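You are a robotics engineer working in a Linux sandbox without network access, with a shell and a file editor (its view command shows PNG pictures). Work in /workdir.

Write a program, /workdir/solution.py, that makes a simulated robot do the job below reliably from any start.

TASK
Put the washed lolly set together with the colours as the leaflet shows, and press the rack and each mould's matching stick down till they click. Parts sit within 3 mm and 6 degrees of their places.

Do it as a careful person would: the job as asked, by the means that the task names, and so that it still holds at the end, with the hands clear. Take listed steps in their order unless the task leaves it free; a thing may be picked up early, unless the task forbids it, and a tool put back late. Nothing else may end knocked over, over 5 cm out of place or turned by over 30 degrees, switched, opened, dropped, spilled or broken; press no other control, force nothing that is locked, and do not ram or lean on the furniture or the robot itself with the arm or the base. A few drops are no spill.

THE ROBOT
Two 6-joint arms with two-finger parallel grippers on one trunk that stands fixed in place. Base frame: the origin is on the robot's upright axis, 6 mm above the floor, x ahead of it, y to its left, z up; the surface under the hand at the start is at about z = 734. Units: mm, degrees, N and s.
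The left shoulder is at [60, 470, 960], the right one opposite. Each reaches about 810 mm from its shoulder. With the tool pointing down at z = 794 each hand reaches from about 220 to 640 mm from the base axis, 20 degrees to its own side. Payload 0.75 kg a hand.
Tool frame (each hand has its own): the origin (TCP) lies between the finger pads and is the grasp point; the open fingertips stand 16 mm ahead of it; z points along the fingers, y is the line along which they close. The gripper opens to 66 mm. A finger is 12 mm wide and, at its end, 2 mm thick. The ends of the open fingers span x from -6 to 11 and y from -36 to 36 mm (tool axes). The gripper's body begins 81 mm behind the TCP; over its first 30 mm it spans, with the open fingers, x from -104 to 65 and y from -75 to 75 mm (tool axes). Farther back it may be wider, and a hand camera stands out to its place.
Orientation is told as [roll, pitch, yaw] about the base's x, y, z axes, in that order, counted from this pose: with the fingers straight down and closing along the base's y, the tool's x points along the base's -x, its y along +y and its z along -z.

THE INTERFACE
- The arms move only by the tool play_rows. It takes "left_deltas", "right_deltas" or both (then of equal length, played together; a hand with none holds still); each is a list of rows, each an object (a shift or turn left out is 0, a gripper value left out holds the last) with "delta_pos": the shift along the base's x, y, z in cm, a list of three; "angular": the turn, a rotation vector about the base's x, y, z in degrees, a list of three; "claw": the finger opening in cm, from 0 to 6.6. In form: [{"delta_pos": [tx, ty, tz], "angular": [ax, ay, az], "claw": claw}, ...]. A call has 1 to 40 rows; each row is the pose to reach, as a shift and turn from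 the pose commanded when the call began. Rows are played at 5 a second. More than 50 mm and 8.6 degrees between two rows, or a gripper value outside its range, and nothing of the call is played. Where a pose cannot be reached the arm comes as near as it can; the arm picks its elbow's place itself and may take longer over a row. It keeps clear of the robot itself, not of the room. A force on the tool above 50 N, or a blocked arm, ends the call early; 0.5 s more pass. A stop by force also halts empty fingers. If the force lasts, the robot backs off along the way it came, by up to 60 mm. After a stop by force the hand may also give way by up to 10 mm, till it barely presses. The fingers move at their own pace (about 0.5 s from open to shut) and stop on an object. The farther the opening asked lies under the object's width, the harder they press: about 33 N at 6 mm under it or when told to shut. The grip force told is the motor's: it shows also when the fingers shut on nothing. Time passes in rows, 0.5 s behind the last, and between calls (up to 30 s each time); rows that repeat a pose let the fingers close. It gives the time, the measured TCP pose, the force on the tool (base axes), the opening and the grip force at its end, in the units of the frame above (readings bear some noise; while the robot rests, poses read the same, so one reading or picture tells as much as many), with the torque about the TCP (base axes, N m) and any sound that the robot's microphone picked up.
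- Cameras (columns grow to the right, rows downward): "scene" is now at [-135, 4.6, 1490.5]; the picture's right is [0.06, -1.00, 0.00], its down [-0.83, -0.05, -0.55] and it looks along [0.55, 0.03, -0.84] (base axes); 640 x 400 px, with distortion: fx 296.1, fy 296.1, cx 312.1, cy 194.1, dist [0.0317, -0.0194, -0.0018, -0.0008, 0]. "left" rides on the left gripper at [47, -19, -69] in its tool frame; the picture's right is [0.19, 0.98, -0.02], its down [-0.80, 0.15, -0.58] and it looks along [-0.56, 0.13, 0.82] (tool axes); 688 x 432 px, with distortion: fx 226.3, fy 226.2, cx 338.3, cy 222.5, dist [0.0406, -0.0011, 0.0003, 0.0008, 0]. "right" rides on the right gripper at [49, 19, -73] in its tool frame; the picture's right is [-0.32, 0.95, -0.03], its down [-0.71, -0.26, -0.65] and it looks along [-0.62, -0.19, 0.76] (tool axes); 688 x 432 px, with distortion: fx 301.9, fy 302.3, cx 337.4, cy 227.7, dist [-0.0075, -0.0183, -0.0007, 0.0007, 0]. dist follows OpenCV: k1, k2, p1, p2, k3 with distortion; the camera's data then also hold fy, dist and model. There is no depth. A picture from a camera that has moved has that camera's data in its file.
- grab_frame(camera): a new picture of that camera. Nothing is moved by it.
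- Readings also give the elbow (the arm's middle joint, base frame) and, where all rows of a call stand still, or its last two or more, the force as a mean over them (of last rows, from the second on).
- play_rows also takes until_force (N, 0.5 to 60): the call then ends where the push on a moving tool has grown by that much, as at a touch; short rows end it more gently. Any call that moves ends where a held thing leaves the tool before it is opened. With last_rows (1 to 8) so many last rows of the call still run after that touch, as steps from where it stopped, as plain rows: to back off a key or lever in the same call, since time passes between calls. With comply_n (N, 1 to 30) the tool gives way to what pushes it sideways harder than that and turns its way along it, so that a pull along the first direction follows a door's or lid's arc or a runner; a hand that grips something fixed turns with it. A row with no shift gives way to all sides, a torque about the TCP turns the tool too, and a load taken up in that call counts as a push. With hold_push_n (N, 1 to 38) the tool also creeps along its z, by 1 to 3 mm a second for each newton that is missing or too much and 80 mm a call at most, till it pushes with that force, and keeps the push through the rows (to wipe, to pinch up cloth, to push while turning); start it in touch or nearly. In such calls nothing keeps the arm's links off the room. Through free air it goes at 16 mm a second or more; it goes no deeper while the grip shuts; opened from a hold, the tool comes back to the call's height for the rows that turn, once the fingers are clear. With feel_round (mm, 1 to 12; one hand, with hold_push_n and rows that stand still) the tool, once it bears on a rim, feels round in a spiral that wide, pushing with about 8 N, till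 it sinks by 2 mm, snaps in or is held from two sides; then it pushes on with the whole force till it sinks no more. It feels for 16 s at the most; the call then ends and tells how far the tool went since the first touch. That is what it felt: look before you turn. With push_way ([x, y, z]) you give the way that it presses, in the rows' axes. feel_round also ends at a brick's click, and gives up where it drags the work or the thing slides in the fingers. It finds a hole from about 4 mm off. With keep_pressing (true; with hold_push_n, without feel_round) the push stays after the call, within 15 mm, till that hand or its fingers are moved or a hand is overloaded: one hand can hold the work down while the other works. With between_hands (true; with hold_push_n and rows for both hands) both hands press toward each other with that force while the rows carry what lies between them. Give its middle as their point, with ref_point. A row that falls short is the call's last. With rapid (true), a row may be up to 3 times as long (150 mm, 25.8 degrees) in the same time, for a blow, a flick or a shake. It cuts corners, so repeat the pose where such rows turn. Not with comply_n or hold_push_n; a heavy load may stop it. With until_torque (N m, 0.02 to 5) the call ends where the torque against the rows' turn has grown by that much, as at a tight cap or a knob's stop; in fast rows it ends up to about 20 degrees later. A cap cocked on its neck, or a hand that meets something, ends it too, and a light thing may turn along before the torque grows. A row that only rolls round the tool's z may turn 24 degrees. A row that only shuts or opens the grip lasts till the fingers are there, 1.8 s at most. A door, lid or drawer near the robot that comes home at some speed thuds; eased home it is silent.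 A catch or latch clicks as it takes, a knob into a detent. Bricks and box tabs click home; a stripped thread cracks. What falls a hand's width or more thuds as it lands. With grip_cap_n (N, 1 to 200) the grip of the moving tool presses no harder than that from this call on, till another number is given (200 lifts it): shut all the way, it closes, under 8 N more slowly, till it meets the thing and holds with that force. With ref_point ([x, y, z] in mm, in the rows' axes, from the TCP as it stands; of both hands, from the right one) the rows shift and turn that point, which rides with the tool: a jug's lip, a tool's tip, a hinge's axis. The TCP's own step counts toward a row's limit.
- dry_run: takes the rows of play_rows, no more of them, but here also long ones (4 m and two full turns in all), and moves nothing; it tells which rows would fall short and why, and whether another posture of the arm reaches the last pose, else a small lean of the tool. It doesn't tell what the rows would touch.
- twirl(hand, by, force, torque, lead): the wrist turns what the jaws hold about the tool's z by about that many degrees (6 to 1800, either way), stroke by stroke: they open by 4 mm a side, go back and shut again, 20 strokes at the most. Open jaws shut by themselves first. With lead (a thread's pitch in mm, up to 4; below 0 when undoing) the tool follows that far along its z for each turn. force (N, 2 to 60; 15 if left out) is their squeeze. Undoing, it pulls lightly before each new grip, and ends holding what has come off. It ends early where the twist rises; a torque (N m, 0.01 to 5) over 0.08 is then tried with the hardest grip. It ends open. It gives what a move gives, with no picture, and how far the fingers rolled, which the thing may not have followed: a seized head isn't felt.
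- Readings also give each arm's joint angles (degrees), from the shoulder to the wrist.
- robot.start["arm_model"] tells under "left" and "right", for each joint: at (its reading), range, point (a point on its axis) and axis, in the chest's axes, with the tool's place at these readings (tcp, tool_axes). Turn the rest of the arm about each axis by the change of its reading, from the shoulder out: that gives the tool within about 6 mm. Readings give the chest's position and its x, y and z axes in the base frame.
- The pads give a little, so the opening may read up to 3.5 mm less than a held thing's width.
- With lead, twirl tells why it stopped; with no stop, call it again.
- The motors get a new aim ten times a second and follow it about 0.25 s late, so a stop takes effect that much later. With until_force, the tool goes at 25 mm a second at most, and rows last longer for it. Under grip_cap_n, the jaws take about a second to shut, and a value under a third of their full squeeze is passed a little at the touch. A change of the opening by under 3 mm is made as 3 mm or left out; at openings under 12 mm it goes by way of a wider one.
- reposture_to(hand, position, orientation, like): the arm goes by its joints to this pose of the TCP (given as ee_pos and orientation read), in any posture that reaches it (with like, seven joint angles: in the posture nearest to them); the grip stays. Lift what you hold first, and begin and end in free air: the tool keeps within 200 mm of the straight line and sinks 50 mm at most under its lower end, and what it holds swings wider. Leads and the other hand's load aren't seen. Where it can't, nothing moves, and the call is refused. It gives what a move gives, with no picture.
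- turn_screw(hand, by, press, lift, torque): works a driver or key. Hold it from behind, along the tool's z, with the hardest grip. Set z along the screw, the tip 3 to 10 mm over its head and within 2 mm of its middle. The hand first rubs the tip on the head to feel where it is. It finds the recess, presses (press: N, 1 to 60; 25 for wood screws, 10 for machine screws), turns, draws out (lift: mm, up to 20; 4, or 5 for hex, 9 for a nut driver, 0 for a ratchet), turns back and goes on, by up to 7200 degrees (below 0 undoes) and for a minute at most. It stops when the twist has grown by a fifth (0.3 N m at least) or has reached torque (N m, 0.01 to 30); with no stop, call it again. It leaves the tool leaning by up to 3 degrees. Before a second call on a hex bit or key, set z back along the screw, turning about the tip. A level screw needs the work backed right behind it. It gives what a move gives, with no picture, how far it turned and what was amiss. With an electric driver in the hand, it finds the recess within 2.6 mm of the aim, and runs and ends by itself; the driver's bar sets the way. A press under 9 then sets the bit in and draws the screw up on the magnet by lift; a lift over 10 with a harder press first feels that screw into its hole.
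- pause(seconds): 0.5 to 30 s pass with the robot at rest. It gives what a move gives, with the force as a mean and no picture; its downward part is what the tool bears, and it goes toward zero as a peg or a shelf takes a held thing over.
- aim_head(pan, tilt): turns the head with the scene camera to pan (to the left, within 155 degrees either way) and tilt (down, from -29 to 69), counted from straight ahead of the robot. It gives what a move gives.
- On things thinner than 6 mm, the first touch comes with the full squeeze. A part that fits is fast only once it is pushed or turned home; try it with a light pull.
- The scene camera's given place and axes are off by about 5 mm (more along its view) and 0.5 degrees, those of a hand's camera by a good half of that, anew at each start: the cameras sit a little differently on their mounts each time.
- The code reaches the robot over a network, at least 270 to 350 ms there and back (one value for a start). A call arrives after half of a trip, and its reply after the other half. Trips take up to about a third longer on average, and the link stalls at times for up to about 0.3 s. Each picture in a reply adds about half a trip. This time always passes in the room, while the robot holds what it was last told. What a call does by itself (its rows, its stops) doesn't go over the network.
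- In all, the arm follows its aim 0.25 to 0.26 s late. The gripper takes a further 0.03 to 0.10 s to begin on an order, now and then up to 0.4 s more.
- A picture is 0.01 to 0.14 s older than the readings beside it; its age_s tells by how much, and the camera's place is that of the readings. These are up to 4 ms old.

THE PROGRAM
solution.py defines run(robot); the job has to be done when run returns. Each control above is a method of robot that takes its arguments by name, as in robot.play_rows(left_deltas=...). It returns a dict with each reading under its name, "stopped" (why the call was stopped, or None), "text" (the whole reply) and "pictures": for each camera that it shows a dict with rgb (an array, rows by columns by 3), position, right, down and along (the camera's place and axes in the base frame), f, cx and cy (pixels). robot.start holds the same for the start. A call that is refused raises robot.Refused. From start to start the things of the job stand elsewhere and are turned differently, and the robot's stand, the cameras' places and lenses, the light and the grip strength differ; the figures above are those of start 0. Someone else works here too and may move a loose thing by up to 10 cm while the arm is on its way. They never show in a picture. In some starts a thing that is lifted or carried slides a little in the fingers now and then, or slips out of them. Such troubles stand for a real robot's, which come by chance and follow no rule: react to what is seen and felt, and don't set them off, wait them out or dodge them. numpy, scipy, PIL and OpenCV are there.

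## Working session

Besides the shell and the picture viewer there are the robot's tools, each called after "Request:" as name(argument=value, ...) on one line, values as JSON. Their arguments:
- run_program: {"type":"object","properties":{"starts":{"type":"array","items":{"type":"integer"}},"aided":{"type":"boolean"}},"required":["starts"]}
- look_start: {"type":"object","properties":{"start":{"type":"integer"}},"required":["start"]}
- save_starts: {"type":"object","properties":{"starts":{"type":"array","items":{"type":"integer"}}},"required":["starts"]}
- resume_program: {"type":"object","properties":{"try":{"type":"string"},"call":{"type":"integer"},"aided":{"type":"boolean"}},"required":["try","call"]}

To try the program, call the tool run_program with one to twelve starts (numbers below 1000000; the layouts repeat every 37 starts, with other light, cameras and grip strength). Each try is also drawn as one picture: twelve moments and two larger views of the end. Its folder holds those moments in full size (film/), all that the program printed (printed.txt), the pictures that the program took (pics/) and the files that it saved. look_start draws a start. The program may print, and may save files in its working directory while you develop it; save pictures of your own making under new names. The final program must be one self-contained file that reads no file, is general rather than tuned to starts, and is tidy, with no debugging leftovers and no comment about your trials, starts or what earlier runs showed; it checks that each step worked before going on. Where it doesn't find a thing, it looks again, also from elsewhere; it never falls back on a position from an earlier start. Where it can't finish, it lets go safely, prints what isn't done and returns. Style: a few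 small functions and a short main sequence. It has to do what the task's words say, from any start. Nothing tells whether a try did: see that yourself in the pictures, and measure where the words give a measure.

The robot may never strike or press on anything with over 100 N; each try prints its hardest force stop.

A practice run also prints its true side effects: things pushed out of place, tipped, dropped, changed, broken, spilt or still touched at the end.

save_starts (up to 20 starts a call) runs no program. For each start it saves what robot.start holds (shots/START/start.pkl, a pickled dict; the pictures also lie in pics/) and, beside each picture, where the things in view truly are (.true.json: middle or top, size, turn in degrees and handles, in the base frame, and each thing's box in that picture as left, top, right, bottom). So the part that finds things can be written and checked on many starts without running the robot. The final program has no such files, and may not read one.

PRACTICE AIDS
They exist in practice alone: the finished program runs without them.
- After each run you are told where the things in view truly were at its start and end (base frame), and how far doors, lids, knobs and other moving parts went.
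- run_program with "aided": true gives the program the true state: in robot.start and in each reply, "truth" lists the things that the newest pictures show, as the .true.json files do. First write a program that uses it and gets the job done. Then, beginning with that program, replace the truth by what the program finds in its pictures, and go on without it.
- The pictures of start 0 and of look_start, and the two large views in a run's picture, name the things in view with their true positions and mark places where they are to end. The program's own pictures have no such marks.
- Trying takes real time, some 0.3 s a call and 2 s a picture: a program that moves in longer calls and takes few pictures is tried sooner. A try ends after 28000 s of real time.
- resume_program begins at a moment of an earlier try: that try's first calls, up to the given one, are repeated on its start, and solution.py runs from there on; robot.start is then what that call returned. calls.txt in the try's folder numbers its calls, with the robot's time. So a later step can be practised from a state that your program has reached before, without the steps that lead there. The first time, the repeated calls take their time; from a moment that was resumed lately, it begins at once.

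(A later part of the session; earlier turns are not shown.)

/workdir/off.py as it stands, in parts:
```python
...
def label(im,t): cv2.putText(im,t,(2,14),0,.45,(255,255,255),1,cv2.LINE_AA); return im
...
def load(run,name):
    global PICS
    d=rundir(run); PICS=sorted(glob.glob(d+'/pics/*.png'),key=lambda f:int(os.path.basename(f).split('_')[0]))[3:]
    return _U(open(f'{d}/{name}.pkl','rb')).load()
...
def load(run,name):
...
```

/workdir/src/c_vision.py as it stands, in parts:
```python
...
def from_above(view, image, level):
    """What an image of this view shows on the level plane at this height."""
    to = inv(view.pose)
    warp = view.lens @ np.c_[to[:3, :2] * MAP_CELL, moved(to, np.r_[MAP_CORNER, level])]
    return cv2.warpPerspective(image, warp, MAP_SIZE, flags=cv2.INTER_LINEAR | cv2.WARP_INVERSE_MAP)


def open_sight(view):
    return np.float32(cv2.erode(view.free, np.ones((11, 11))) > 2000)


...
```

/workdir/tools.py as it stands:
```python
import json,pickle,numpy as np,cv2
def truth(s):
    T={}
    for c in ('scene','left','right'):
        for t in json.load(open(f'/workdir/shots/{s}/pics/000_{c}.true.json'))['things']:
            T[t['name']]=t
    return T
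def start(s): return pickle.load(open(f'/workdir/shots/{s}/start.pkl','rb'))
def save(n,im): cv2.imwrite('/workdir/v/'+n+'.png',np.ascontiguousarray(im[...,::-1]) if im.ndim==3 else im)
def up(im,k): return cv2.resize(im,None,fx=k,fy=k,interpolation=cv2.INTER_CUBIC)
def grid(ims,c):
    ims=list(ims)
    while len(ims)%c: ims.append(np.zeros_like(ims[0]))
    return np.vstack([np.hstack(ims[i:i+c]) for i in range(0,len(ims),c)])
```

```bash
cd /workdir && cat src/c_vision.py; cat off.py t7.py dev.py lg.py
```

```text
# ---------------------------------------------------------------- pictures and fitting shapes to them

# a hue, how far whole parts and single pixels stray from it, and the saturations that begin to count and count fully
Colour = namedtuple("Colour", "hue spread window pale vivid")
COLOURS = {"red": Colour(1, 14, 14, .3, .6), "orange": Colour(23, 11, 11, .4, .7),
           "yellow": Colour(46, 13, 13, .35, .65), "green": Colour(121, 17, 35, .25, .45),
           "blue": Colour(220, 16, 16, .3, .55), "purple": Colour(272, 26, 26, .2, .4)}


def hue_gap(hue, colour):
    """Difference from a colour's hue, in its spreads."""
    return ((hue - colour.hue + 180) % 360 - 180) / colour.spread


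def sample(image, pixels):
    count = pixels[..., 0].size
    rows = np.zeros((count // 500 + 1, 500, 2), np.float32)
    rows.reshape(-1, 2)[:count] = np.clip(pixels, -99, 9999).reshape(-1, 2)
    values = cv2.remap(image, rows, None, cv2.INTER_LINEAR).reshape((-1,) + image.shape[2:])
    return np.float32(values[:count]).reshape(pixels.shape[:-1] + image.shape[2:])


def blur(image, sigma):
    return cv2.GaussianBlur(image, (0, 0), sigma)


class View:
    """An undistorted picture with its camera's pose; `free` tells for each pixel how deep the sight is open."""

    def __init__(self, picture, balance=1):
        self.lens = np.array([[picture["f"], 0, picture["cx"] - .5], [0, picture["fy"], picture["cy"] - .5], [0, 0, 1]])
        size = picture["rgb"].shape[1::-1]
        maps = cv2.initUndistortRectifyMap(self.lens, np.array(picture["dist"]), None, self.lens, size, cv2.CV_32FC1)
        self.image = blur(cv2.remap(picture["rgb"], *maps, cv2.INTER_CUBIC), .6)
        inside = np.pad(np.full(np.subtract(size[::-1], 6), 3000, np.uint16), 3)
        self.free = np.minimum(inside, cv2.remap(inside, *maps, cv2.INTER_NEAREST))
        self.pose = frame(picture["position"], picture["along"], picture["right"])
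        self.balance, self.tints = balance, {}

    def depths(self, points):
        return (points - self.pose[:3, 3]) @ self.pose[:3, 2]

    def pixels(self, points):
        seen = moved(inv(self.pose), points) @ self.lens.T
        return np.where(seen[..., 2:] > 1, seen[..., :2] / np.maximum(seen[..., 2:], 1), -99)

    def shows(self, points):
        return sample(self.free, self.pixels(points)) > np.abs(self.depths(points))

    def behind(self, bodies):
        """The same view with the sight barred by these convex bodies, each given by points."""
        view = copy.copy(self)
        view.free = self.free.copy()
        bodies = [body[self.depths(body) > 8] for body in bodies]
        for body in sorted(filter(len, bodies), key=lambda body: -self.depths(body).min()):
            hull, depth = cv2.convexHull(np.int32(self.pixels(body).round())), int(self.depths(body).min())
            cv2.polylines(cv2.fillConvexPoly(view.free, hull, depth), [hull], True, depth, 5)
        view.free = np.minimum(view.free, self.free)
        return view

    def tint(self, colour):
        """Saturation of each pixel, in percent, as far as it has this colour's hue."""
        if colour not in self.tints:
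            self.tints.clear()
            h, s, v = cv2.split(cv2.cvtColor(np.float32(self.image) * self.balance, cv2.COLOR_RGB2HSV))
            off = np.square(hue_gap(h, colour) * (colour.spread / colour.window))
            self.tints[colour] = np.uint8(100 * s * np.exp(-off * off) * np.clip((s * v - 4) / 8, 0, 1))
        return self.tints[colour]

    def likeness(self, colour, pixels):
        """How much these pixels look like a part of this colour, from 0 to 1."""
        return np.clip((sample(self.tint(colour), pixels) / 100 - colour.pale) / (colour.vivid - colour.pale), 0, 1)


def find_edges(view, shape, pose, reach, colour=None):
    """Matches the shape's edges with the picture's; gives points, pixels, normals and weights (0: not found)."""
    points, tangents, outward, free = shape.outline(moved(inv(pose), view.pose[:3, 3]))
    at, shown = view.pixels(moved(pose, points)), view.shows(moved(pose, points))
    if shown.sum() < 5:
        return points[:0], at[:0], at[:0], np.zeros(0), np.zeros(0)
    points, at, free = points[shown], at[shown], free[shown]
    along = unit(view.pixels(moved(pose, points + .1 * tangents[shown])) - at)
    across = along[:, ::-1] * (1, -1)
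    across *= np.sign((across * (view.pixels(moved(pose, points + .1 * outward[shown])) - at)).sum(1))[:, None]
    steps = np.arange(-round(5 * reach) - 3, round(5 * reach) + 4) / 2
    lines = at[:, None] + across[:, None] * steps[:, None]
    profile = sum(sample(view.image, lines + side * along[:, None]) for side in (-1, 0, 1)) / 3
    slope = norm(np.gradient(profile, .5, axis=1), axis=2)
    peak = np.pad((slope[:, 1:-1] >= slope[:, 2:]) & (slope[:, 1:-1] > slope[:, :-2]), ((0, 0), (1, 1)))
    merit = peak * slope ** 2 / (slope ** 2 + 60)
    if colour:
        inner, outer = (sample(view.tint(colour), lines + side * across[:, None]) / 100 for side in (-1.5, 1.5))
        merit = merit * (np.maximum(inner, outer * ~free[:, None]) > .7 * colour.pale)
        merit *= np.where(free[:, None], np.clip(5 * (inner - outer), .3 * (reach < 2), 1), .5 if reach < 2 else .3)
    rows, best = np.arange(len(at)), (merit * np.exp(-(steps / reach) ** 2 / 2)).argmax(1).clip(1, len(steps) - 2)
    before, here, after = (slope[rows, best + k] for k in (-1, 0, 1))
    offset = steps[best] + np.clip((before - after) / np.minimum(before - 2 * here + after, -1e-3), -1, 1) / 4
    return points, at + across * offset[:, None], across, merit[rows, best], np.where(free | (not colour), 1, .3)


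def misfit(view, pose, edges):
    points, found, across = edges[:3]
    return ((view.pixels(moved(pose, points)) - found) * across).sum(1)


# how far a fit may shift and turn a pose along and about its axes
FREE = np.array([12., 12, 12, 12, 12, 12])
FLAT = np.array([12, 12, 1e-3, 1e-3, 1e-3, 12])
NUDGES = np.vstack([np.zeros(6), np.eye(6) / 100])


def fit(views, shape, pose, colour=None, reaches=(5, 3, 2, 1.4, 1, 1), freedom=FREE, axes=None):
    """Draws the pose onto the pictures' edges; also gives the share of the visible edges that then match."""
    axes = pose @ shift(*shape.middle) if axes is None else axes
    offset, change = inv(axes) @ pose, np.zeros(6)
    for reach in reaches:
        matches = [(view, find_edges(view, shape, pose, reach, colour)) for view in views]
        weight, due = np.hstack([[[], []]] + [edges[3:] for _, edges in matches])
        if weight.sum() < 10:
            return pose, 0.0
        errors = np.array([np.concatenate([misfit(view, nudged, edges) for view, edges in matches])
                           for nudged in axes @ twist(change + NUDGES) @ offset])
        slopes, step, stiffness = (errors[1:] - errors[0]) * 100, np.zeros(6), np.diag((3 * reach / freedom) ** 2)
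        for _ in range(5):
            left = errors[0] + step @ slopes
            pull = slopes * weight / (1 + (left / (.5 * reach)) ** 2)
            step = -np.linalg.solve(pull @ slopes.T + stiffness, pull @ errors[0] + stiffness @ change)
        change += step
        pose = axes @ twist(change) @ offset
    return pose, np.average((np.abs(left) < 1.2 * reach) & (weight > .12), weights=due)


def refit(views, shape, pose, colour, freedom=FREE, fine=1.5):
    """The best of several fits from about this pose, since a single one can catch on the wrong edge of a rim."""
    def fit_from(start, *reaches):
        return fit(views, shape, start, colour, (*reaches, 1.9, 1.9, fine, fine), freedom, axes)

    axes = shift(*moved(pose, shape.middle))
    best = best_match([fit_from(pose, 8, 5, 4, 3), fit_from(pose)])
    if not colour:
        best = best_match([best] + [fit_from(best[0] @ shift(*9 * way), 5, 3) for way in (X, -X, Y, -Y)])
    elif .2 < best[1] < .8:
        best = best_match([best] + [fit_from(shift(3 * x, 3 * y) @ best[0], 1.9) for x, y in CORNERS])
    return best


def best_match(fits):
    return max(fits, key=lambda found: found[1])


def best_views(views, points, count, colour=None):
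    """The views that show most of these points, and of the colour at them, from nearest and from different sides."""
    rays, chosen = np.array([view.pose[:3, 3] for view in views]) - points.mean(0), []
    worth = np.array([view.shows(points).mean() ** 2 for view in views]) / norm(rays, axis=1) ** 1.5
    if colour:
        worth *= [np.mean(view.likeness(colour, view.pixels(points)) > .1) for view in views]
    while len(chosen) < count and worth.max() > 0:
        best = worth.argmax()
        chosen.append(views[best])
        worth *= 1 - .8 * np.exp(-(norm(unit(rays) - unit(rays[best]), axis=1) / .4) ** 2)
        worth[best] = 0
    return chosen


def colour_volume(views, colour, cells):
    """For each cell of space: how well the views that show it, the near ones above all, agree on this colour."""
    if len(cells) > 8:
        return np.concatenate([colour_volume(views, colour, half) for half in np.array_split(cells, 2)])
    total, weights, count = np.zeros((3,) + cells.shape[:-1], np.float32)
    for view in views:
        pixels, rays = view.pixels(cells), cells - view.pose[:3, 3]
        shown = sample(view.free, pixels) > np.abs(rays @ view.pose[:3, 2])
        weight = shown / (np.einsum("...i,...i", rays, rays) / 200 ** 2 + .5)
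        total += weight * np.log(view.likeness(colour, pixels) + .08)
        weights += weight
        count += shown
    return np.exp(total / (weights + 1e-9)) * (count >= min(2, len(views)))


def peaks(values, spacing, count):
    """Indexes of the highest local maxima."""
    where = np.argwhere((values == ndimage.maximum_filter(values, spacing)) & (values > 0))
    return [tuple(index) for index in where[np.argsort(-values[tuple(where.T)])[:count]]]


def attitudes():
    """Turns spread over all the ways that a part with a half-turn symmetry can lie."""
    return np.array([turn(Z, heading) @ turn(X, tilt) @ turn(Z, roll)
                     for tilt in np.linspace(0, 180, 14)
                     for heading in np.linspace(0, 360, max(1, round(26 * np.sin(np.radians(tilt)))), endpoint=False)
                     for roll in np.arange(0, 180, 30)])


ATTITUDES = attitudes()


def pose_guesses(views, shape, colour, centre, count, cell=3.0, half=30):
    """Poses near the centre that fill the shape with its colour and leave the space around it free."""
    axis = np.arange(-half, half + 1)
    volume = colour_volume(views, colour, centre + cell * lattice(axis, axis, axis))
    volume = np.uint8(200 * ndimage.gaussian_filter(volume, .7)).ravel()
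    strides = len(axis) ** np.array([2, 1, 0])
    shifts = lattice(*[np.arange(-6, 7, 2)] * 3).reshape(-1, 3)
    shifts = shifts[norm(shifts, axis=1) < 6.5]

    def filling(points):
        cells = np.rint((points - shape.middle) @ ATTITUDES[:, :3, :3].transpose(0, 2, 1) / cell).astype(int) @ strides
        return np.array([volume[cells + start].mean(1) for start in (shifts + half) @ strides])

    score = filling(shape.core) - .7 * filling(shape.halo)
    guesses = []
    for i in np.argsort(-score.max(0)):
        pose = shift(*centre + cell * shifts[score[:, i].argmax()]) @ ATTITUDES[i] @ shift(*-shape.middle)
        if all(pose[:3, 2] @ other[:3, 2] < .9 or abs(pose[:3, 0] @ other[:3, 0]) < .7 for other in guesses):
            guesses.append(pose)
            yield pose
        if len(guesses) == count:
            return


NEARBY = lattice(*[np.arange(-16, 17, 8)] * 3).reshape(-1, 3)


def find_near(views, shape, colour, centre, likely):
    """Pose and match of a coloured part that lies in any way about this place; the likely poses are tried first."""
    best = shift(*centre), 0.0
    for guess in itertools.chain(likely, pose_guesses(views, shape, colour, centre, 7)):
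        best = best_match([best, fit(views, shape, guess, colour, (5, 4, 3, 2, 1.4, 1))])
        if best[1] > .75:
            break
    rolls = [0, 90] if .3 < best[1] < .75 else [0]
    return best_match(refit(views, shape, start, colour, fine=1) for start in best[0] @ turn(Z, rolls))


def hue_at(views, points, colour):
    """The usual hue at these points, among the pixels that are roughly of this colour."""
    seen = [sample(view.image, view.pixels(points)) * view.shows(points)[:, None] * view.balance for view in views]
    h, s, _ = cv2.cvtColor(np.float32(seen), cv2.COLOR_RGB2HSV).T
    gaps = hue_gap(h, colour)
    return colour.hue + colour.spread * float(np.median(np.r_[0, gaps[(np.abs(gaps) < 2.5) & (s > colour.pale)]]))


def white_balance(views, points):
    """Gains of red, green and blue that make these points grey."""
    grey = np.median(np.concatenate([sample(view.image, view.pixels(points))[view.shows(points)] for view in views]), 0)
    return grey.mean() / grey


def colour_spots(views, colour, low, high, count, cell=6.0):
    """Places in a box where something of this colour and of about a part's size lies."""
    cells = lattice(*[np.arange(a, b, cell) for a, b in zip(low, high)])
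    volume = ndimage.gaussian_filter(colour_volume(views, colour, cells) - .08, 11 / cell, mode="constant")
    blobs = volume - ndimage.gaussian_filter(volume, (27 / cell, 27 / cell, 0)).clip(0)
    return [cells[index] for index in peaks(blobs - .03, 7, count)]


# the stretch of the table that is mapped: its corner, the size of a cell, and the number of cells along x and y
MAP_CORNER, MAP_CELL, MAP_SIZE = (180, -600), 3, (216, 400)


def from_above(view, image, level):
    """What an image of this view shows on the level plane at this height."""
    to = inv(view.pose)
    warp = view.lens @ np.c_[to[:3, :2] * MAP_CELL, moved(to, np.r_[MAP_CORNER, level])]
    return cv2.warpPerspective(image, warp, MAP_SIZE, flags=cv2.INTER_LINEAR | cv2.WARP_INVERSE_MAP)


def open_sight(view):
    return np.float32(cv2.erode(view.free, np.ones((11, 11))) > 2000)


def flat_guesses(views, shape, level, count):
    """Upright poses at which the shape's low edges run along edges of the pictures."""
    field = 0
    for view in views:
        dy, dx = np.gradient(blur(from_above(view, np.log(np.float32(view.image) + 12), level + 6), .7), axis=(0, 1))
        grain = ((dx + 1j * dy) ** 2).sum(2)
        field = field + grain / (np.abs(grain) + .002) * from_above(view, open_sight(view), level + 6)
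    field = np.fft.fft2(ndimage.gaussian_filter(field, 1))
    low = shape.wanted & shape.sharp & (shape.points[:, 2] < 17) & (np.abs(shape.tangents[:, 2]) < .1)
    turns, scores = turn(Z, np.arange(0, 180, 3)), []
    for pose in turns:
        stamp = np.zeros_like(field)
        columns, rows, _ = np.rint(moved(pose, shape.points[low]) / MAP_CELL).astype(int).T
        np.add.at(stamp, (rows, columns), -(moved(pose, shape.tangents[low]) @ (1, 1j, 0)) ** 2)
        scores.append(np.float32(np.fft.ifft2(field * np.fft.fft2(stamp).conj()).real))
    best = np.argmax(scores, 0)
    return [shift(*MAP_CORNER, level) @ shift(MAP_CELL * column, MAP_CELL * row) @ turns[best[row, column]]
            for row, column in peaks(np.max(scores, 0), 11, count)]


def find_flat(views, shape, level, freedom=FLAT):
    """Pose and match of a large part where it lies flat at this height."""
    return best_match(fit(best_views(views, moved(guess, shape.core), 6), shape, guess, freedom=freedom)
                      for guess in flat_guesses(views, shape, level, 5))


def texture(view):
    """Features of each pixel that change little with the camera and its exposure, weighted by the sight's steepness."""
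    r, g, b = cv2.split(np.log(np.float32(view.image) + 12))
    image = np.dstack([(r + g + b) / 5, (r - b) * .7, (g - (r + b) / 2) * .8])
    edge = np.sqrt(sum((slope ** 2).sum(2) for slope in np.gradient(blur(image, .8), axis=(0, 1))))
    edge /= blur(edge, 3) + .006
    band = blur(image, 1.3) - blur(image, 3)
    band /= np.sqrt(blur((band ** 2).sum(2), 3) + .012 ** 2)[..., None]
    features = band[..., 0], band[..., 1] - .6 * band[..., 2], 1.5 * (blur(edge, .8) - blur(edge, 3)), 1 + 0 * edge
    rows, columns = np.indices(edge.shape)
    rays = unit(np.dstack([columns, rows, 1 + 0 * rows]) @ inv(view.lens).T) @ view.pose[:3, :3].T
    return np.int8(np.rint(np.dstack(features).clip(-3, 3) * (40 * open_sight(view) * rays[..., 2] ** 2)[..., None]))


def agreement_at(views, textures, level):
    """For each cell of a level plane: how alike it looks in the views, and in how many it is seen."""
    total, squares = np.zeros((2,) + MAP_SIZE[::-1] + (4,), np.float32)
    for view, features in zip(views, textures):
        if view.pose[2, 3] > level + 25:
            seen = from_above(view, np.float32(features), level) / 40
            total += seen
            cv2.accumulateSquare(seen, squares)
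    pairs = total ** 2 - squares
    return pairs @ np.float32([1, 1, 1, 0]) / (pairs[..., 3] + 6), np.uint8(total[..., 3] * 5)


def relief(views, table):
    """Points in space on whose look the views agree: the edges and marks of all that stands on the table."""
    textures, levels = [texture(view) for view in views], np.arange(table - 9, table + 250, MAP_CELL)
    agreement, count = (np.zeros((len(levels), *MAP_SIZE[::-1]), kind) for kind in (np.float32, np.uint8))
    for i, level in enumerate(levels):
        agreement[i], count[i] = agreement_at(views, textures, level)
    del textures
    ndimage.gaussian_filter(agreement, (.6, 1.2, 1.2), output=agreement)
    best = (agreement == ndimage.maximum_filter(agreement, (7, 1, 1))) & (agreement > .22)
    best &= agreement > ndimage.maximum_filter(agreement, (15, 5, 5)) * .75
    points = np.argwhere(best)[:, ::-1] * MAP_CELL + np.r_[MAP_CORNER, levels[0]]
    return points[unrivalled(views, points, agreement[best] * np.sqrt(count[best]))]


def unrivalled(views, points, strength):
    """Which points are seen often, and mostly with no far stronger one on the same line of sight."""
    beaten, seen = np.zeros((2, len(points)))
    for view in views:
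        shown, strongest = view.shows(points), np.zeros(view.free.shape, np.float32)
        columns, rows = view.pixels(points[shown]).round().astype(int).T
        np.maximum.at(strongest, (rows, columns), strength[shown])
        beaten[shown] += strength[shown] < .7 * cv2.dilate(strongest, np.ones((5, 5)))[rows, columns]
        seen += shown
    return (beaten < .4 * seen) & (seen >= 4)


import pickle,sys,glob,os,time
from tools import *
for f in sorted(glob.glob('/workdir/src/*.py')): exec(compile(open(f).read(),f,'exec'))
np.set_printoptions(precision=2,suppress=True,linewidth=220)
def rgb(v): return np.uint8(v.image.clip(0,255))
def draw(v,sh,P,size=300,pad=16):
    pts,_,_,out=sh.outline(moved(inv(P),v.pose[:3,3])); u=v.pixels(moved(P,pts)); ok=(u>0).all(1)&(u<v.free.shape[::-1]).all(1)
    if ok.sum()<2: return np.zeros((size,size,3),'u1')
    c=(u[ok].max(0)+u[ok].min(0))/2; k=size/(np.ptp(u[ok],axis=0).max()+pad)
    A=np.array([[k,0,size/2-k*c[0]],[0,k,size/2-k*c[1]]]); im=cv2.warpAffine(rgb(v),A,(size,size),flags=cv2.INTER_CUBIC)
    for p,o,b in zip(u*k+A[:,2],out,v.shows(moved(P,pts))): cv2.circle(im,tuple(np.round(p*8).clip(-1e5,1e5).astype(int)),6,(128,128,128) if not b else (0,255,255) if o else (255,0,255),-1,cv2.LINE_AA,3)
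    return im
def label(im,t): cv2.putText(im,t,(2,14),0,.45,(255,255,255),1,cv2.LINE_AA); return im
def _vs(s,d):
    f=PICS[d['k']-1]; View.__init__(s,{**d['meta'],'rgb':cv2.imread(f)[...,::-1].copy()}); im=s.image
    s.__dict__.update(d); s.image=im; s.file=f; s.free=cv2.imdecode(np.frombuffer(d['free'],'u1'),-1)
def _vc(s):
    v=View.__new__(View); v.__dict__.update(s.__dict__); return v
View.__setstate__=_vs; View.__copy__=_vc
_SH={}
def _ss(s,a):
    if a not in _SH: _SH[a]=Shape(globals()[a[0]],*a[1:])
    s.__dict__.update(_SH[a].__dict__); s.args=a
Shape.__setstate__=_ss
import zlib
class _U(pickle.Unpickler):
    def persistent_load(s,p):
        if p[0]=='robot': return None
        if p[0]=='class': return globals()[p[1]]
        return cKDTree(np.frombuffer(zlib.decompress(p[1]),'i2').reshape(-1,3))
def rundir(run): return glob.glob('/workdir/runs/'+run.replace('_start','_').replace('_','_start'))[0]
def load(run,name):
    global PICS
    d=rundir(run); PICS=sorted(glob.glob(d+'/pics/*.png'),key=lambda f:int(os.path.basename(f).split('_')[0]))[3:]
    return _U(open(f'{d}/{name}.pkl','rb')).load()
def recs(run):
    f=open(rundir(run)+'/rec.pkl','rb')
    while 1:
        try: yield pickle.load(f)
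        except EOFError: break
_load=load
def load(run,name):
    d=_load(run,name); b=d.get('bench')
    def up(c): return c if not c or len(c)==5 else min(COLOURS.values(),key=lambda k:abs(k.pale-c[2])+abs(k.vivid-c[3]))._replace(hue=c[0])
    if b: b.__dict__.setdefault('way',WORKPLACE[None])
    if 'colour' in d: d['colour']=up(d['colour'])
    for p in b.parts if b else []: p.colour=up(p.colour); p.__dict__.setdefault('clicks_before',0)
    if b and 'feared' in b.__dict__ or b and not hasattr(b,'spread') or b and any(isinstance(p.tried,list) for p in b.parts):
        if 'feared' not in b.__dict__:
            P=b.clutter.data; f=((P[:,0]-240)%15==0)&((P[:,1]+700)%15==0)&((P[:,2]-863)%15==0)&(P[:,2]>860); b.clutter=cKDTree(P[~f])
        b.__dict__.pop('feared',0); b.spread=b.spread[ConvexHull(b.spread[:,:2]).vertices] if hasattr(b,'spread') else None
        for p in b.parts: p.tried=0
        if hasattr(b,'stick'): b.stick.__dict__.update(stick_kind(b.scale).__dict__); b.mould.__dict__.update(mould_kind(b.scale).__dict__)
    return d
# offline planner check: python t7.py run...
from off import *
def first(run): return load(run,min((os.path.basename(f)[:-4] for f in glob.glob(rundir(run)+'/at[1-9]*.pkl')),key=lambda n:int(n[2:])))['bench']
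def fresh(b):
    K={'rack':rack_kind(b.scale),'mould':mould_kind(b.scale),'stick':stick_kind(b.scale)}
    for p in b.parts[1:]: p.kind=K[p.kind.name]
    b.mould,b.stick=K['mould'],K['stick']; return b
if __name__=='__main__':
  for run in sys.argv[1:]:
    b=fresh(first(run)); t=time.time()
    def aside(p):
        c,a,i=cheapest(b,lambda a:picking_costs(b,a,p)+shifting_costs(b,a,p)); G,cr=resting_places(b,a,p); p.pose=G[0]; return f"{a.name[0].upper()}{c:.0f}/{cr:.0f}{p.middle()[:2].round()}"
    def show(p):
        if p.pose is None: return p.name[0]+'?'
        c,a,i=cheapest(b,lambda a:picking_costs(b,a,p)+onward_costs(b,a,p)); return f"{p.name[0]}{a.name[0].upper()}{c:.0f}{'g'*int(p.kind.gives[i])}"
    o=[run]+['ON:'+p.name+aside(p) for p in b.found([b.stand,b.rack]) if min(outside(x.points(),p.points()).min() for x in (b.stand,b.rack))<-2]+[show(b.rack)]
    b.rack.placed=True; b.rack.pose=nearest_turn(b.rack.homes()[0],WORKPLACE); b.update(b.rack,b.rack.pose)
    for row in (list(b.moulds),list(b.sticks)):
        while row:
            pl=plan_drag(b,7) if len(row)%3==0 else (None,[])
            if pl[1]:
                o.append(f"<{pl[0][-1,0,3]:.0f},{pl[0][-1,1,3]:.0f} {' '.join(p.name for p in pl[1])}>"); b.way=pl[0]
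                for p in pl[1]: o.append(aside(p))
                pl=plan_drag(b,np.inf)
            if pl[0] is not None:
                o.append(f"[{pl[0][-1,0,3]:.0f},{pl[0][-1,1,3]:.0f} o{outside(b.spread, moved(pl[0][-1], b.stand.shape.core)).max():.0f}]")
                b.update(b.rack,pl[0][-1]@b.rack.seat)
            row.sort(key=lambda p:awkwardness(b,p)+8*(p.seat[1,3]<0)); p=row.pop(0); o.append(show(p)+'f'*int(p.seat[1,3]<0)); p.placed=True; p.pose=p.homes()[0]
        o.append('|')
    print(' '.join(o),round(time.time()-t),flush=True)

# ---- development harness
import pickle as _pk, sys as _sys, time as _time, traceback as _tb, zlib as _zl
class Recorder:
    def __init__(s,robot):
        s._r=robot; s.start=robot.start; s.Refused=robot.Refused; s.f=open('rec.pkl','wb'); s.n=0; s.t=0; s.k=0; s.truth={}; s._put('start',{},robot.start)
    def _put(s,name,kw,r):
        if isinstance(r,dict):
            s.t=r.get('t',s.t)
            for t in r.get('truth',[]): s.truth[t['name']]=t
            r=dict(r); r['pictures']={c:{k:v for k,v in p.items() if k!='rgb'} for c,p in r['pictures'].items()}
        _pk.dump((name,kw,r,s.n),s.f); s.f.flush()
    def __getattr__(s,name):
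        def call(**kw):
            s.n+=1; s.k+=name=='grab_frame'
            if s.t>MAXT: raise SystemError('too long')
            try: r=getattr(s._r,name)(**kw)
            except s.Refused as e:
                s._put(name,kw,str(e)); print('REFUSED',name,e); raise
            s._put(name,kw,r)
            if name not in('grab_frame','dry_run'):
                extra=[l for l in r['text'].split('\n') if not l.startswith(('left_','right_','chest','head','t:','stops so')) and 'joints allow' not in l]
                if extra or r['stopped']: print(f'   [{s.n} t{s.t}]',r['stopped'],extra)
            return r
        return call
MAXT=2600
_vinit=View.__init__
def _vi(s,picture,balance=1):
    _vinit(s,picture,balance); s.k=REC.k; s.n=REC.n; s.meta={k:v for k,v in picture.items() if k!='rgb'}
View.__init__=_vi
View.__getstate__=lambda s:{**s.__dict__,'image':None,'tints':{},'free':cv2.imencode('.png',s.free)[1].tobytes()}
def _vc(s):
    v=View.__new__(View); v.__dict__.update(s.__dict__); return v
View.__copy__=_vc
Shape.__getstate__=lambda s:s.args
_sinit=Shape.__init__
def _si(s,lofts,scale=1.0,seen_above=-np.inf):
    _sinit(s,lofts,scale,seen_above); s.args=(([n for n in('RACK','STAND','MOULD','STICK') if globals()[n] is lofts]+[0])[0],scale,seen_above)
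Shape.__init__=_si
class _P(_pk.Pickler):
    def persistent_id(s,o):
        if isinstance(o,Recorder): return ('robot',)
        if isinstance(o,type) and o.__name__ in ('View','Arm','Bench','Part','Shape','Loft','Kind','Colour'): return ('class',o.__name__)
        if isinstance(o,cKDTree): return ('tree',_zl.compress(np.int16(o.data.round()).tobytes()))
def dump(name,**kw):
    with open(name+'.pkl','wb') as f: _P(f).dump(kw)
_run=run
def run(robot):
    global REC
    np.set_printoptions(precision=1,suppress=True,linewidth=200)
    out=_sys.stdout; _sys.stdout=open('log.txt','w',buffering=1); t=_time.time(); c=_time.process_time()
    REC=Recorder(robot)
    try: _run(REC)
    except Exception: _tb.print_exc(file=_sys.stdout); print('CRASH',_tb.format_exc()[-100:],file=out)
    finally: _sys.stdout.close(); _sys.stdout=out
    L=open('log.txt').read()
    print('MB',__import__('resource').getrusage(0).ru_maxrss//1024,'real %.0f cpu %.0f mishaps %d'%(_time.time()-t,_time.process_time()-c,L.count('^MISHAP')), L[-150:].split('\n')[-2])
# python lg.py run [pattern] : prints steps with mishaps (or matching the pattern)
import sys,glob,re
for d in sorted(glob.glob('runs/'+sys.argv[1].replace('_','_start')),key=lambda d:int(d.split('start')[1])):
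    L=open(d+'/log.txt').read(); S=L.split('STEP '); print('==',d[5:])
    for s in S:
        if (re.search(sys.argv[2],s.split('\n')[0]) if len(sys.argv)>2 else ('MISHAP' in s or 'Traceback' in s)):
            for l in s.strip().split('\n'):
                if 'MISHAP' in l or "['stops so" in l: continue
                l=re.sub(r'-0\.(?=[ \]])','0',l); l=re.sub(r'(\d)\.(?=[ \]])',r'\1',l); l=re.sub(r' +',' ',l).replace('[ ','[').replace(' ]',']')
                if 'stopped in row' in l and l.startswith(' ['): continue
                print(l[:130])
```

```bash
cd /workdir && ls runs | sed 's/_start/ /' | awk '{a[$1]=a[$1]" "$2} END{for(k in a) print k, a[k]}' | sort | tail -12; ls runs/032_start14 | head -30; ls runs/*/look.pkl | wc -l; df -h . | tail -1; cat > te.py <<'E'
from off import *
ims=[]
for run in sys.argv[1:]:
    d=load(run,'look'); b,views=d['bench'],d['views']
    tot=0;w=0
    for v in views:
        o=from_above(v,open_sight(v),b.table)
        tot=tot+from_above(v,np.float32(v.image)*v.balance,b.table)*o[...,None]; w=w+o
    im=np.uint8((tot/(w[...,None]+1e-3)).clip(0,255)); ims.append(label(np.ascontiguousarray(im[::-1]),run))
cv2.imwrite('v/a.png',np.vstack([np.hstack(ims[i:i+6]) for i in range(0,len(ims),6)]))
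E
python te.py 032_14 032_9 032_28 032_29 032_32 032_49 032_50 032_59 032_63 031_16 031_17 031_18
```

```text
019  0
020  0 13
021  1 19 21 22 26 27 30 33 34 35 36 4
022  0
023  0 2 3
024  1 13 19 2 21 22 27 3 30 34 36 4
025  1 13 19 22 26 30 33 34 35 4
026  22
029  1 13 22 26 31 34 35 5 6 7
030  10 11 12 13 14 15 26 31 8 9
031  14 16 17 18 20 23 24 25 28 9
032  14 28 29 32 49 50 59 63 9
at0.pkl
at100.pkl
at112.pkl
at147.pkl
at196.pkl
at211.pkl
at233.pkl
at257.pkl
at283.pkl
at304.pkl
at328.pkl
at346.pkl
at388.pkl
at426.pkl
at477.pkl
at526.pkl
at568.pkl
at615.pkl
at671.pkl
calls.txt
film
film.png
log.txt
look.pkl
pics
printed.txt
rec.pkl
route401.pkl
route485.pkl
route544.pkl
77
/dev/vda        252G   11G   71G  13% /
```

View /workdir/v/a.png

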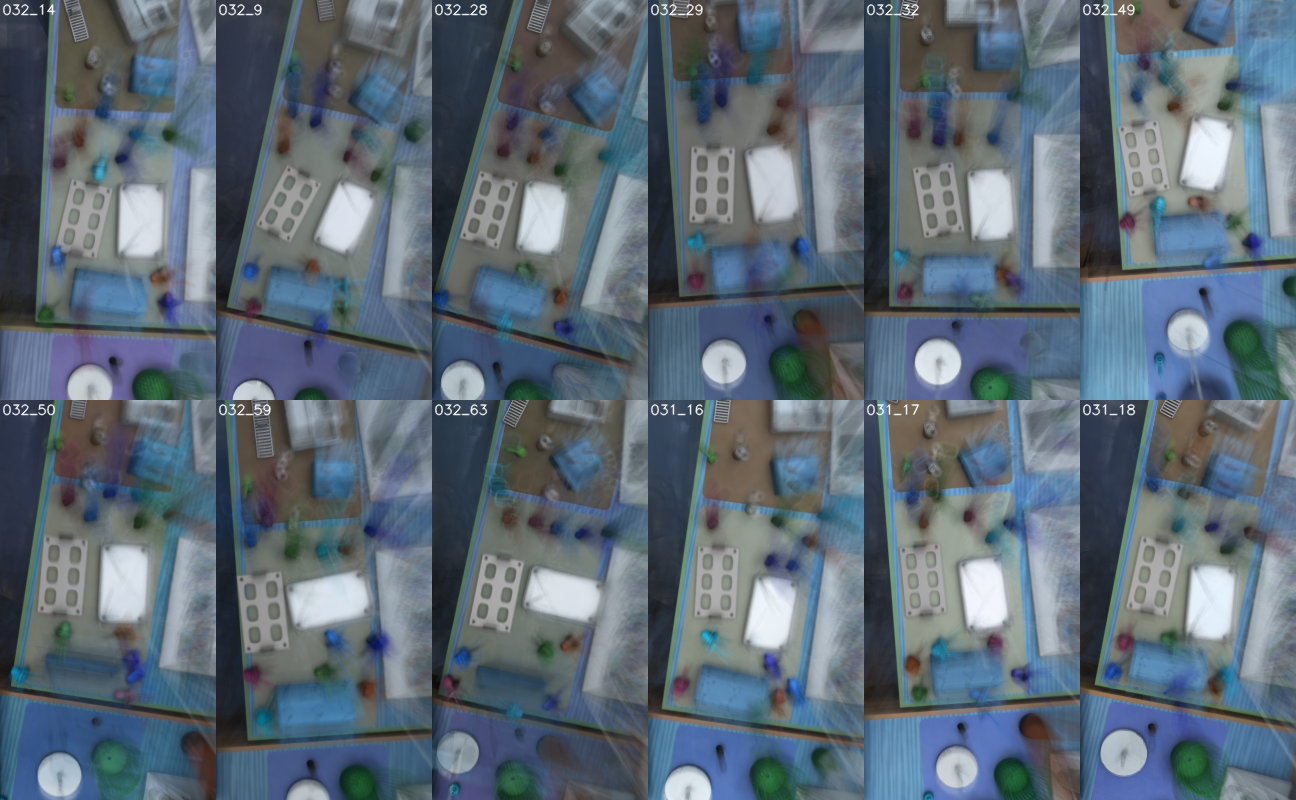

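```bash
cd /workdir && python lg.py '032_59' | grep -v '^ push' | tail -120
```

```text
 meet 16.7 1159 [0.5 0.9 -0.1]
 see red stick 2 0.86 [0.1 -0.6 0 2.4 -0.5 -0.6] 414
 see red stick 3 0.83 [0.2 0 0.1 0 0.1 -0.1] 416
 shut left red stick 11.4 12.8 0 [-0.7 0.3 0.3 0.2 0 0.1] 418 956.1
 ROUTE left 0.4 420
 see rack 2 0.94 [-0.3 1.1 0 0 0 -0.2] 425
 see red stick 2 0.94 [1.7 0.4 0.5 0.2 -1.9 0.1] 425
 LAG left [-0.3 0.4 -10.9] 2 [6.2 -10.2 2.8] 426
 LAG left [-0.1 -1.7 15.6] 1 [-0.4 1.6 -4] 427
something is in the left hand's way
 LAG left [-0.5 -1.4 9.4] 2 [0.4 -1.7 1.8] 430
 see rack 2 0.94 [0 0.1 0 0 0 -0.1] 433
 see red stick 2 0.91 [-0.6 -0.5 0.1 -0.2 0.4 0] 433
 [450 t1013.0] None ['heard: snap']
 pressed True [-0.3 0.2 1.6 0.1 0.7 -0.6] [0.5 -2.9 4]
 see rack 2 0.97 [0 -0.7 0 0 0 0.3] 455
 see red stick 2 1.0 [-0.5 0.2 -0.2 0 0 0] 455
SEATED red stick [-0.6 1.1 1.5 0.1 0.7 -0.9] 455 1017.7
put_in green stick 539 1191.7
 pick green stick right 36.2 1849 [0.4 -0.1 -0.9 530.3 -208 773.7]
 see green stick 1 0.98 [0.1 0 0 0 0.3 -0.1] 542
 see green stick 1 0.91 [0.1 0 0.1 0 0 0] 544
 shut right green stick 7.0 8.2 0 [0.1 -0.1 -0.4 -0.3 -0.4 0] 546 1217.5
 meet 25.0 6 [-0.6 0.2 0.7]
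 ROUTE right 0.16 547
 see green stick 2 0.83 [-0.4 -0.8 -0.4 -0.2 -0.2 2.3] 552
 see green stick 3 0.83 [-0.2 0 0 0.2 -0.2 0.1] 554
 shut left green stick 11.8 12.8 0 [1 2.2 -2.7 -0.3 0.7 -0.1] 563 1261.5
 ROUTE left 0.4 565
 see rack 2 0.76 [0 0.4 0 0 0 0.3] 571
 see green stick 2 0.46 [4.8 1.1 -1.6 0.5 -2.5 -1.3] 571
the green stick is not where it was
 search green stick [441.1 -37.6 888.6] 3 0.85 [0 0 1 448 -24.9 888.5] 579
the green stick can't be put down as it is held
 meet 36.9 959 [-0.2 1 0.1]
 see green stick 2 0.15 [-0.7 1.4 1.6 -1.6 -5.1 0.5] 585
the green stick is not where it was
 search green stick [413.3 0.3 937.6] 3 0.88 [-0.2 1 0.2 426.2 0 936.3] 593
 meet 36.0 1727 [0.7 0.7 0.4]
 see green stick 2 0.79 [0.6 0.5 0.7 0.2 -0.5 0.3] 597
 see green stick 3 0.83 [0 -0.1 0.2 0.1 0.1 0] 599
 shut right green stick 6.8 8.2 0 [-0.4 -0.2 -1 0 -0.2 -0.2] 601 1353.4
 meet 26.9 1158 [-0.5 0.9 0.1]
 see green stick 2 0.84 [0 -1.5 -0.3 0.2 0.3 -2.8] 607
 see green stick 3 0.83 [0 0 0 0.1 0 0] 609
 shut left green stick 11.4 12.8 0 [1.2 0 -0.3 0.2 1.1 -0.1] 613 1379.8
 ROUTE left 0.4 615
 LAG left [-3.1 0.3 -10.4] 46 [4.3 -8 0.8] 618
 see rack 2 0.8 [0.1 0.3 0 0 0 0] 621
 see green stick 2 0.44 [-2.5 -0.7 -1.4 -0.9 2.8 -1.1] 621
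withdraw 622 1409.8
 ROUTE left 0.4 622
Traceback (most recent call last):
 File "solution.py", line 1880, in run
 fill(bench, [stick for stick, mould in zip(bench.sticks, bench.moulds) if mould.placed])
 ~~~~^^^^^^^^^^^^^^^^^^^^^^^^^^^^^^^^^^^^^^^^^^^^^^^^^^^^^^^^^^^^^^^^^^^^^^^^^^^^^^^^^^^^
 File "solution.py", line 1859, in fill
 attempt(bench, put_in, waiting.pop(0))
 ~~~~~~~^^^^^^^^^^^^^^^^^^^^^^^^^^^^^^^
 File "solution.py", line 1788, in attempt
 step(bench, *parts)
 ~~~~^^^^^^^^^^^^^^^
 File "solution.py", line 1671, in put_in
 (lower_mould if part.kind is bench.mould else push_stick)(bench, arm, part)
 ~~~~~~~~~~~~~~~~~~~~~~~~~~~~~~~~~~~~~~~~~~~~~~~~~~~~~~~~~^^^^^^^^^^^^^^^^^^
 File "solution.py", line 1644, in push_stick
 seat = line_up(bench, arm, 62 * bench.scale, (2, 2, 3, 1.5, 1.5, 2))
 File "solution.py", line 1570, in line_up
 arm.slide(goal @ inv(arm.hold), 6)
 ~~~~~~~~~^^^^^^^^^^^^^^^^^^^^^^^^^
 File "solution.py", line 789, in slide
 self.follow(self.joints_for(between(self.pose, goal, eased(rows))), touching)
 ~~~~~~~~~~~^^^^^^^^^^^^^^^^^^^^^^^^^^^^^^^^^^^^^^^^^^^^^^^^^^^^^^^^^^^^^^^^^^
 File "solution.py", line 773, in follow
 if apart(self.pose, self.pose_for(path[-1]))[0] > 9: print(' LAG', self.name, self.pose[:3, 3] - self.pose_for(path[-1])[:3, 3], 
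 ~~~~~^^^^^^^^^^^^^^^^^^^^^^^^^^^^^^^^^^^^
 File "solution.py", line 50, in apart
 step = untwist(inv(a) @ b)
 File "solution.py", line 45, in untwist
 return np.r_[pose[:3, 3], Rotation.from_matrix(pose[:3, :3]).as_rotvec(degrees=True)]
 ~~~~~~~~~~~~~~~~~~~~^^^^^^^^^^^^^^
 File "scipy/spatial/transform/_rotation.pyx", line 1159, in scipy.spatial.transform._rotation.Rotation.from_matrix
numpy.linalg.LinAlgError: SVD did not converge

During handling of the above exception, another exception occurred:

Traceback (most recent call last):
 File "solution.py", line 1940, in run
 try: _run(REC)
 ~~~~^^^^^
 File "solution.py", line 1883, in run
 attempt(bench, withdraw)
 ~~~~~~~^^^^^^^^^^^^^^^^^
 File "solution.py", line 1788, in attempt
 step(bench, *parts)
 ~~~~^^^^^^^^^^^^^^^
 File "solution.py", line 986, in withdraw
 travel(bench, arm, arm.rest)
 ~~~~~~^^^^^^^^^^^^^^^^^^^^^^
 File "solution.py", line 975, in travel
 way = clear_route(bench, arm.other, arm.other.rest)
 File "solution.py", line 962, in clear_route
 if (lack := shortfall(bench, arm, route)) < least:
 ~~~~~~~~~^^^^^^^^^^^^^^^^^^^
 File "solution.py", line 945, in shortfall
 places, gaps = route_gaps(bench, arm, route)
 ~~~~~~~~~~^^^^^^^^^^^^^^^^^^^
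 File "solution.py", line 940, in route_gaps
 return balls[..., :3], np.array([*bench.gaps(balls, [arm.load]), gaps_between(balls, arm.other.balls()) - 10])
 ~~~~~~~~~~^^^^^^^^^^^^^^^^^^^
 File "solution.py", line 929, in gaps
 for tree in (cKDTree(self.points(without)), self.clutter))
 ~~~~~~~^^^^^^^^^^^^^^^^^^^^^^
 File "scipy/spatial/_ckdtree.pyx", line 560, in scipy.spatial._ckdtree.cKDTree.__init__
ValueError: data must be finite, check for nan or inf values
```

```bash
cd /workdir && for r in 28 32 49 50 63 29 9 14; do python lg.py 032_$r | grep -v '^ push' | awk '/^==|^(put_in|seat_rack|draw_near|press_home|set_aside|look|withdraw)|^the |^neither|^something|pick|LAG|ROUTE|search|pressed|press_home/{print; next} /see/{ if ($(NF-7)+0 < 0.6) print }'; done | cut -c1-120
```

```text
== 032_start28
seat_rack rack 103 203.4
 pick rack right 9.3 31 [0 0 -1 323.5 -126.6 771.2]
the rack doesn't go onto the pegs
== 032_start32
put_in red stick 368 821.9
 pick red stick right 24.4 1573 [0.6 0 -0.8 625.9 -262.5 779.8]
 ROUTE right 0.4 377
 see red stick 2 0.3 [-1.3 -3.7 7 4.3 0.5 1] 382
the red stick is not where it was
 search red stick [410.9 1 941.9] 3 0.89 [0 0.8 0.5 411.1 15.1 932.1] 390
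 pressed True [0 0.8 -0.3 -0.2 -0.1 0] [0.4 1.7 7.9]
== 032_start49
put_in orange stick 457 1019.2
 pick orange stick right 46.8 754 [0.4 0.1 -0.9 605.1 -151.2 777.7]
something is in the right hand's way
 pick orange stick right 50.4 754 [0.4 0.1 -0.9 604.3 -151.2 777.7]
something is in the right hand's way
 pick orange stick right 55.2 679 [0.2 -0.1 -1 588.2 -164.3 765.1]
 LAG right [-7.3 0.8 -12.2] 6 [-3 -2.2 -4.3] 494
 pressed True [-0.2 0.2 0.2 -0.2 0.1 -0.3] [-1.6 0.8 8.4]
put_in green stick 573 1235.2
 pick green stick right 101.9 1666 [0.3 0.5 -0.8 618.6 -79 753]
 ROUTE right 0.14 573
the right arm is held up
 LAG right [-12.9 3.8 -19.2] 6 [16.2 8.3 -5.6] 585
the right arm is held up
 LAG right [-6.4 3.2 -8.7] 5 [12.7 7 -4.2] 588
 pick green stick right 110.7 1666 [0.3 0.5 -0.8 618.3 -79.3 753]
 ROUTE right 0.32 618
 pressed True [-0.1 0.6 0.6 -0.3 -0.3 0.3] [2.1 0.9 8.2]
== 032_start50
put_in purple stick 539 1293.3
 pick purple stick right 58.7 441 [0.3 -0.1 -0.9 576.3 -292.3 775.9]
 ROUTE right 0.4 546
 see purple stick 2 0.58 [-0.5 -2.7 -1.3 -2.5 3.2 -2.1] 551
the purple stick is not where it was
 search purple stick [411.1 -0.5 931.6] 3 0.86 [-0.4 0.3 0.9 411.6 0.1 930.4] 559
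 pressed True [0.4 -1.2 -0.6 -0.3 0.2 0] [-5 4.7 3.8]
== 032_start63
seat_rack rack 102 200.7
 pick rack left 11.4 74 [-0.1 0 -1 394.9 119.8 770]
the rack doesn't go onto the pegs
the rack can't be put down as it is held
 ROUTE right 0.4 154
the rack doesn't go onto the pegs
 LAG right [3.8 3.3 13.6] 6 [-4.2 -4.1 -0.1] 189
== 032_start29
== 032_start9
put_in orange stick 547 1204.0
 pick orange stick right 25.1 426 [-0.4 0.3 -0.9 300.4 -187 775.8]
 ROUTE right 0.4 555
 ROUTE left 0.4 571
 pressed False [-4 -2.5 -0.3 -0.2 -0.5 0.5] [8.3 -14.4 8.7]
 search orange stick [365.6 -70.4 822.2] 3 0.87 [0 -0.2 1 365.6 -69.1 818.3] 616
the orange stick can't be pressed as it lies
 pick orange stick right 11.6 9 [0 0.2 -1 365.7 -75.7 842.3]
 pressed True [-0.6 -0.3 -0.5 -0.2 -0.2 -0.1] [5.5 9.7 10.8]
== 032_start14
```

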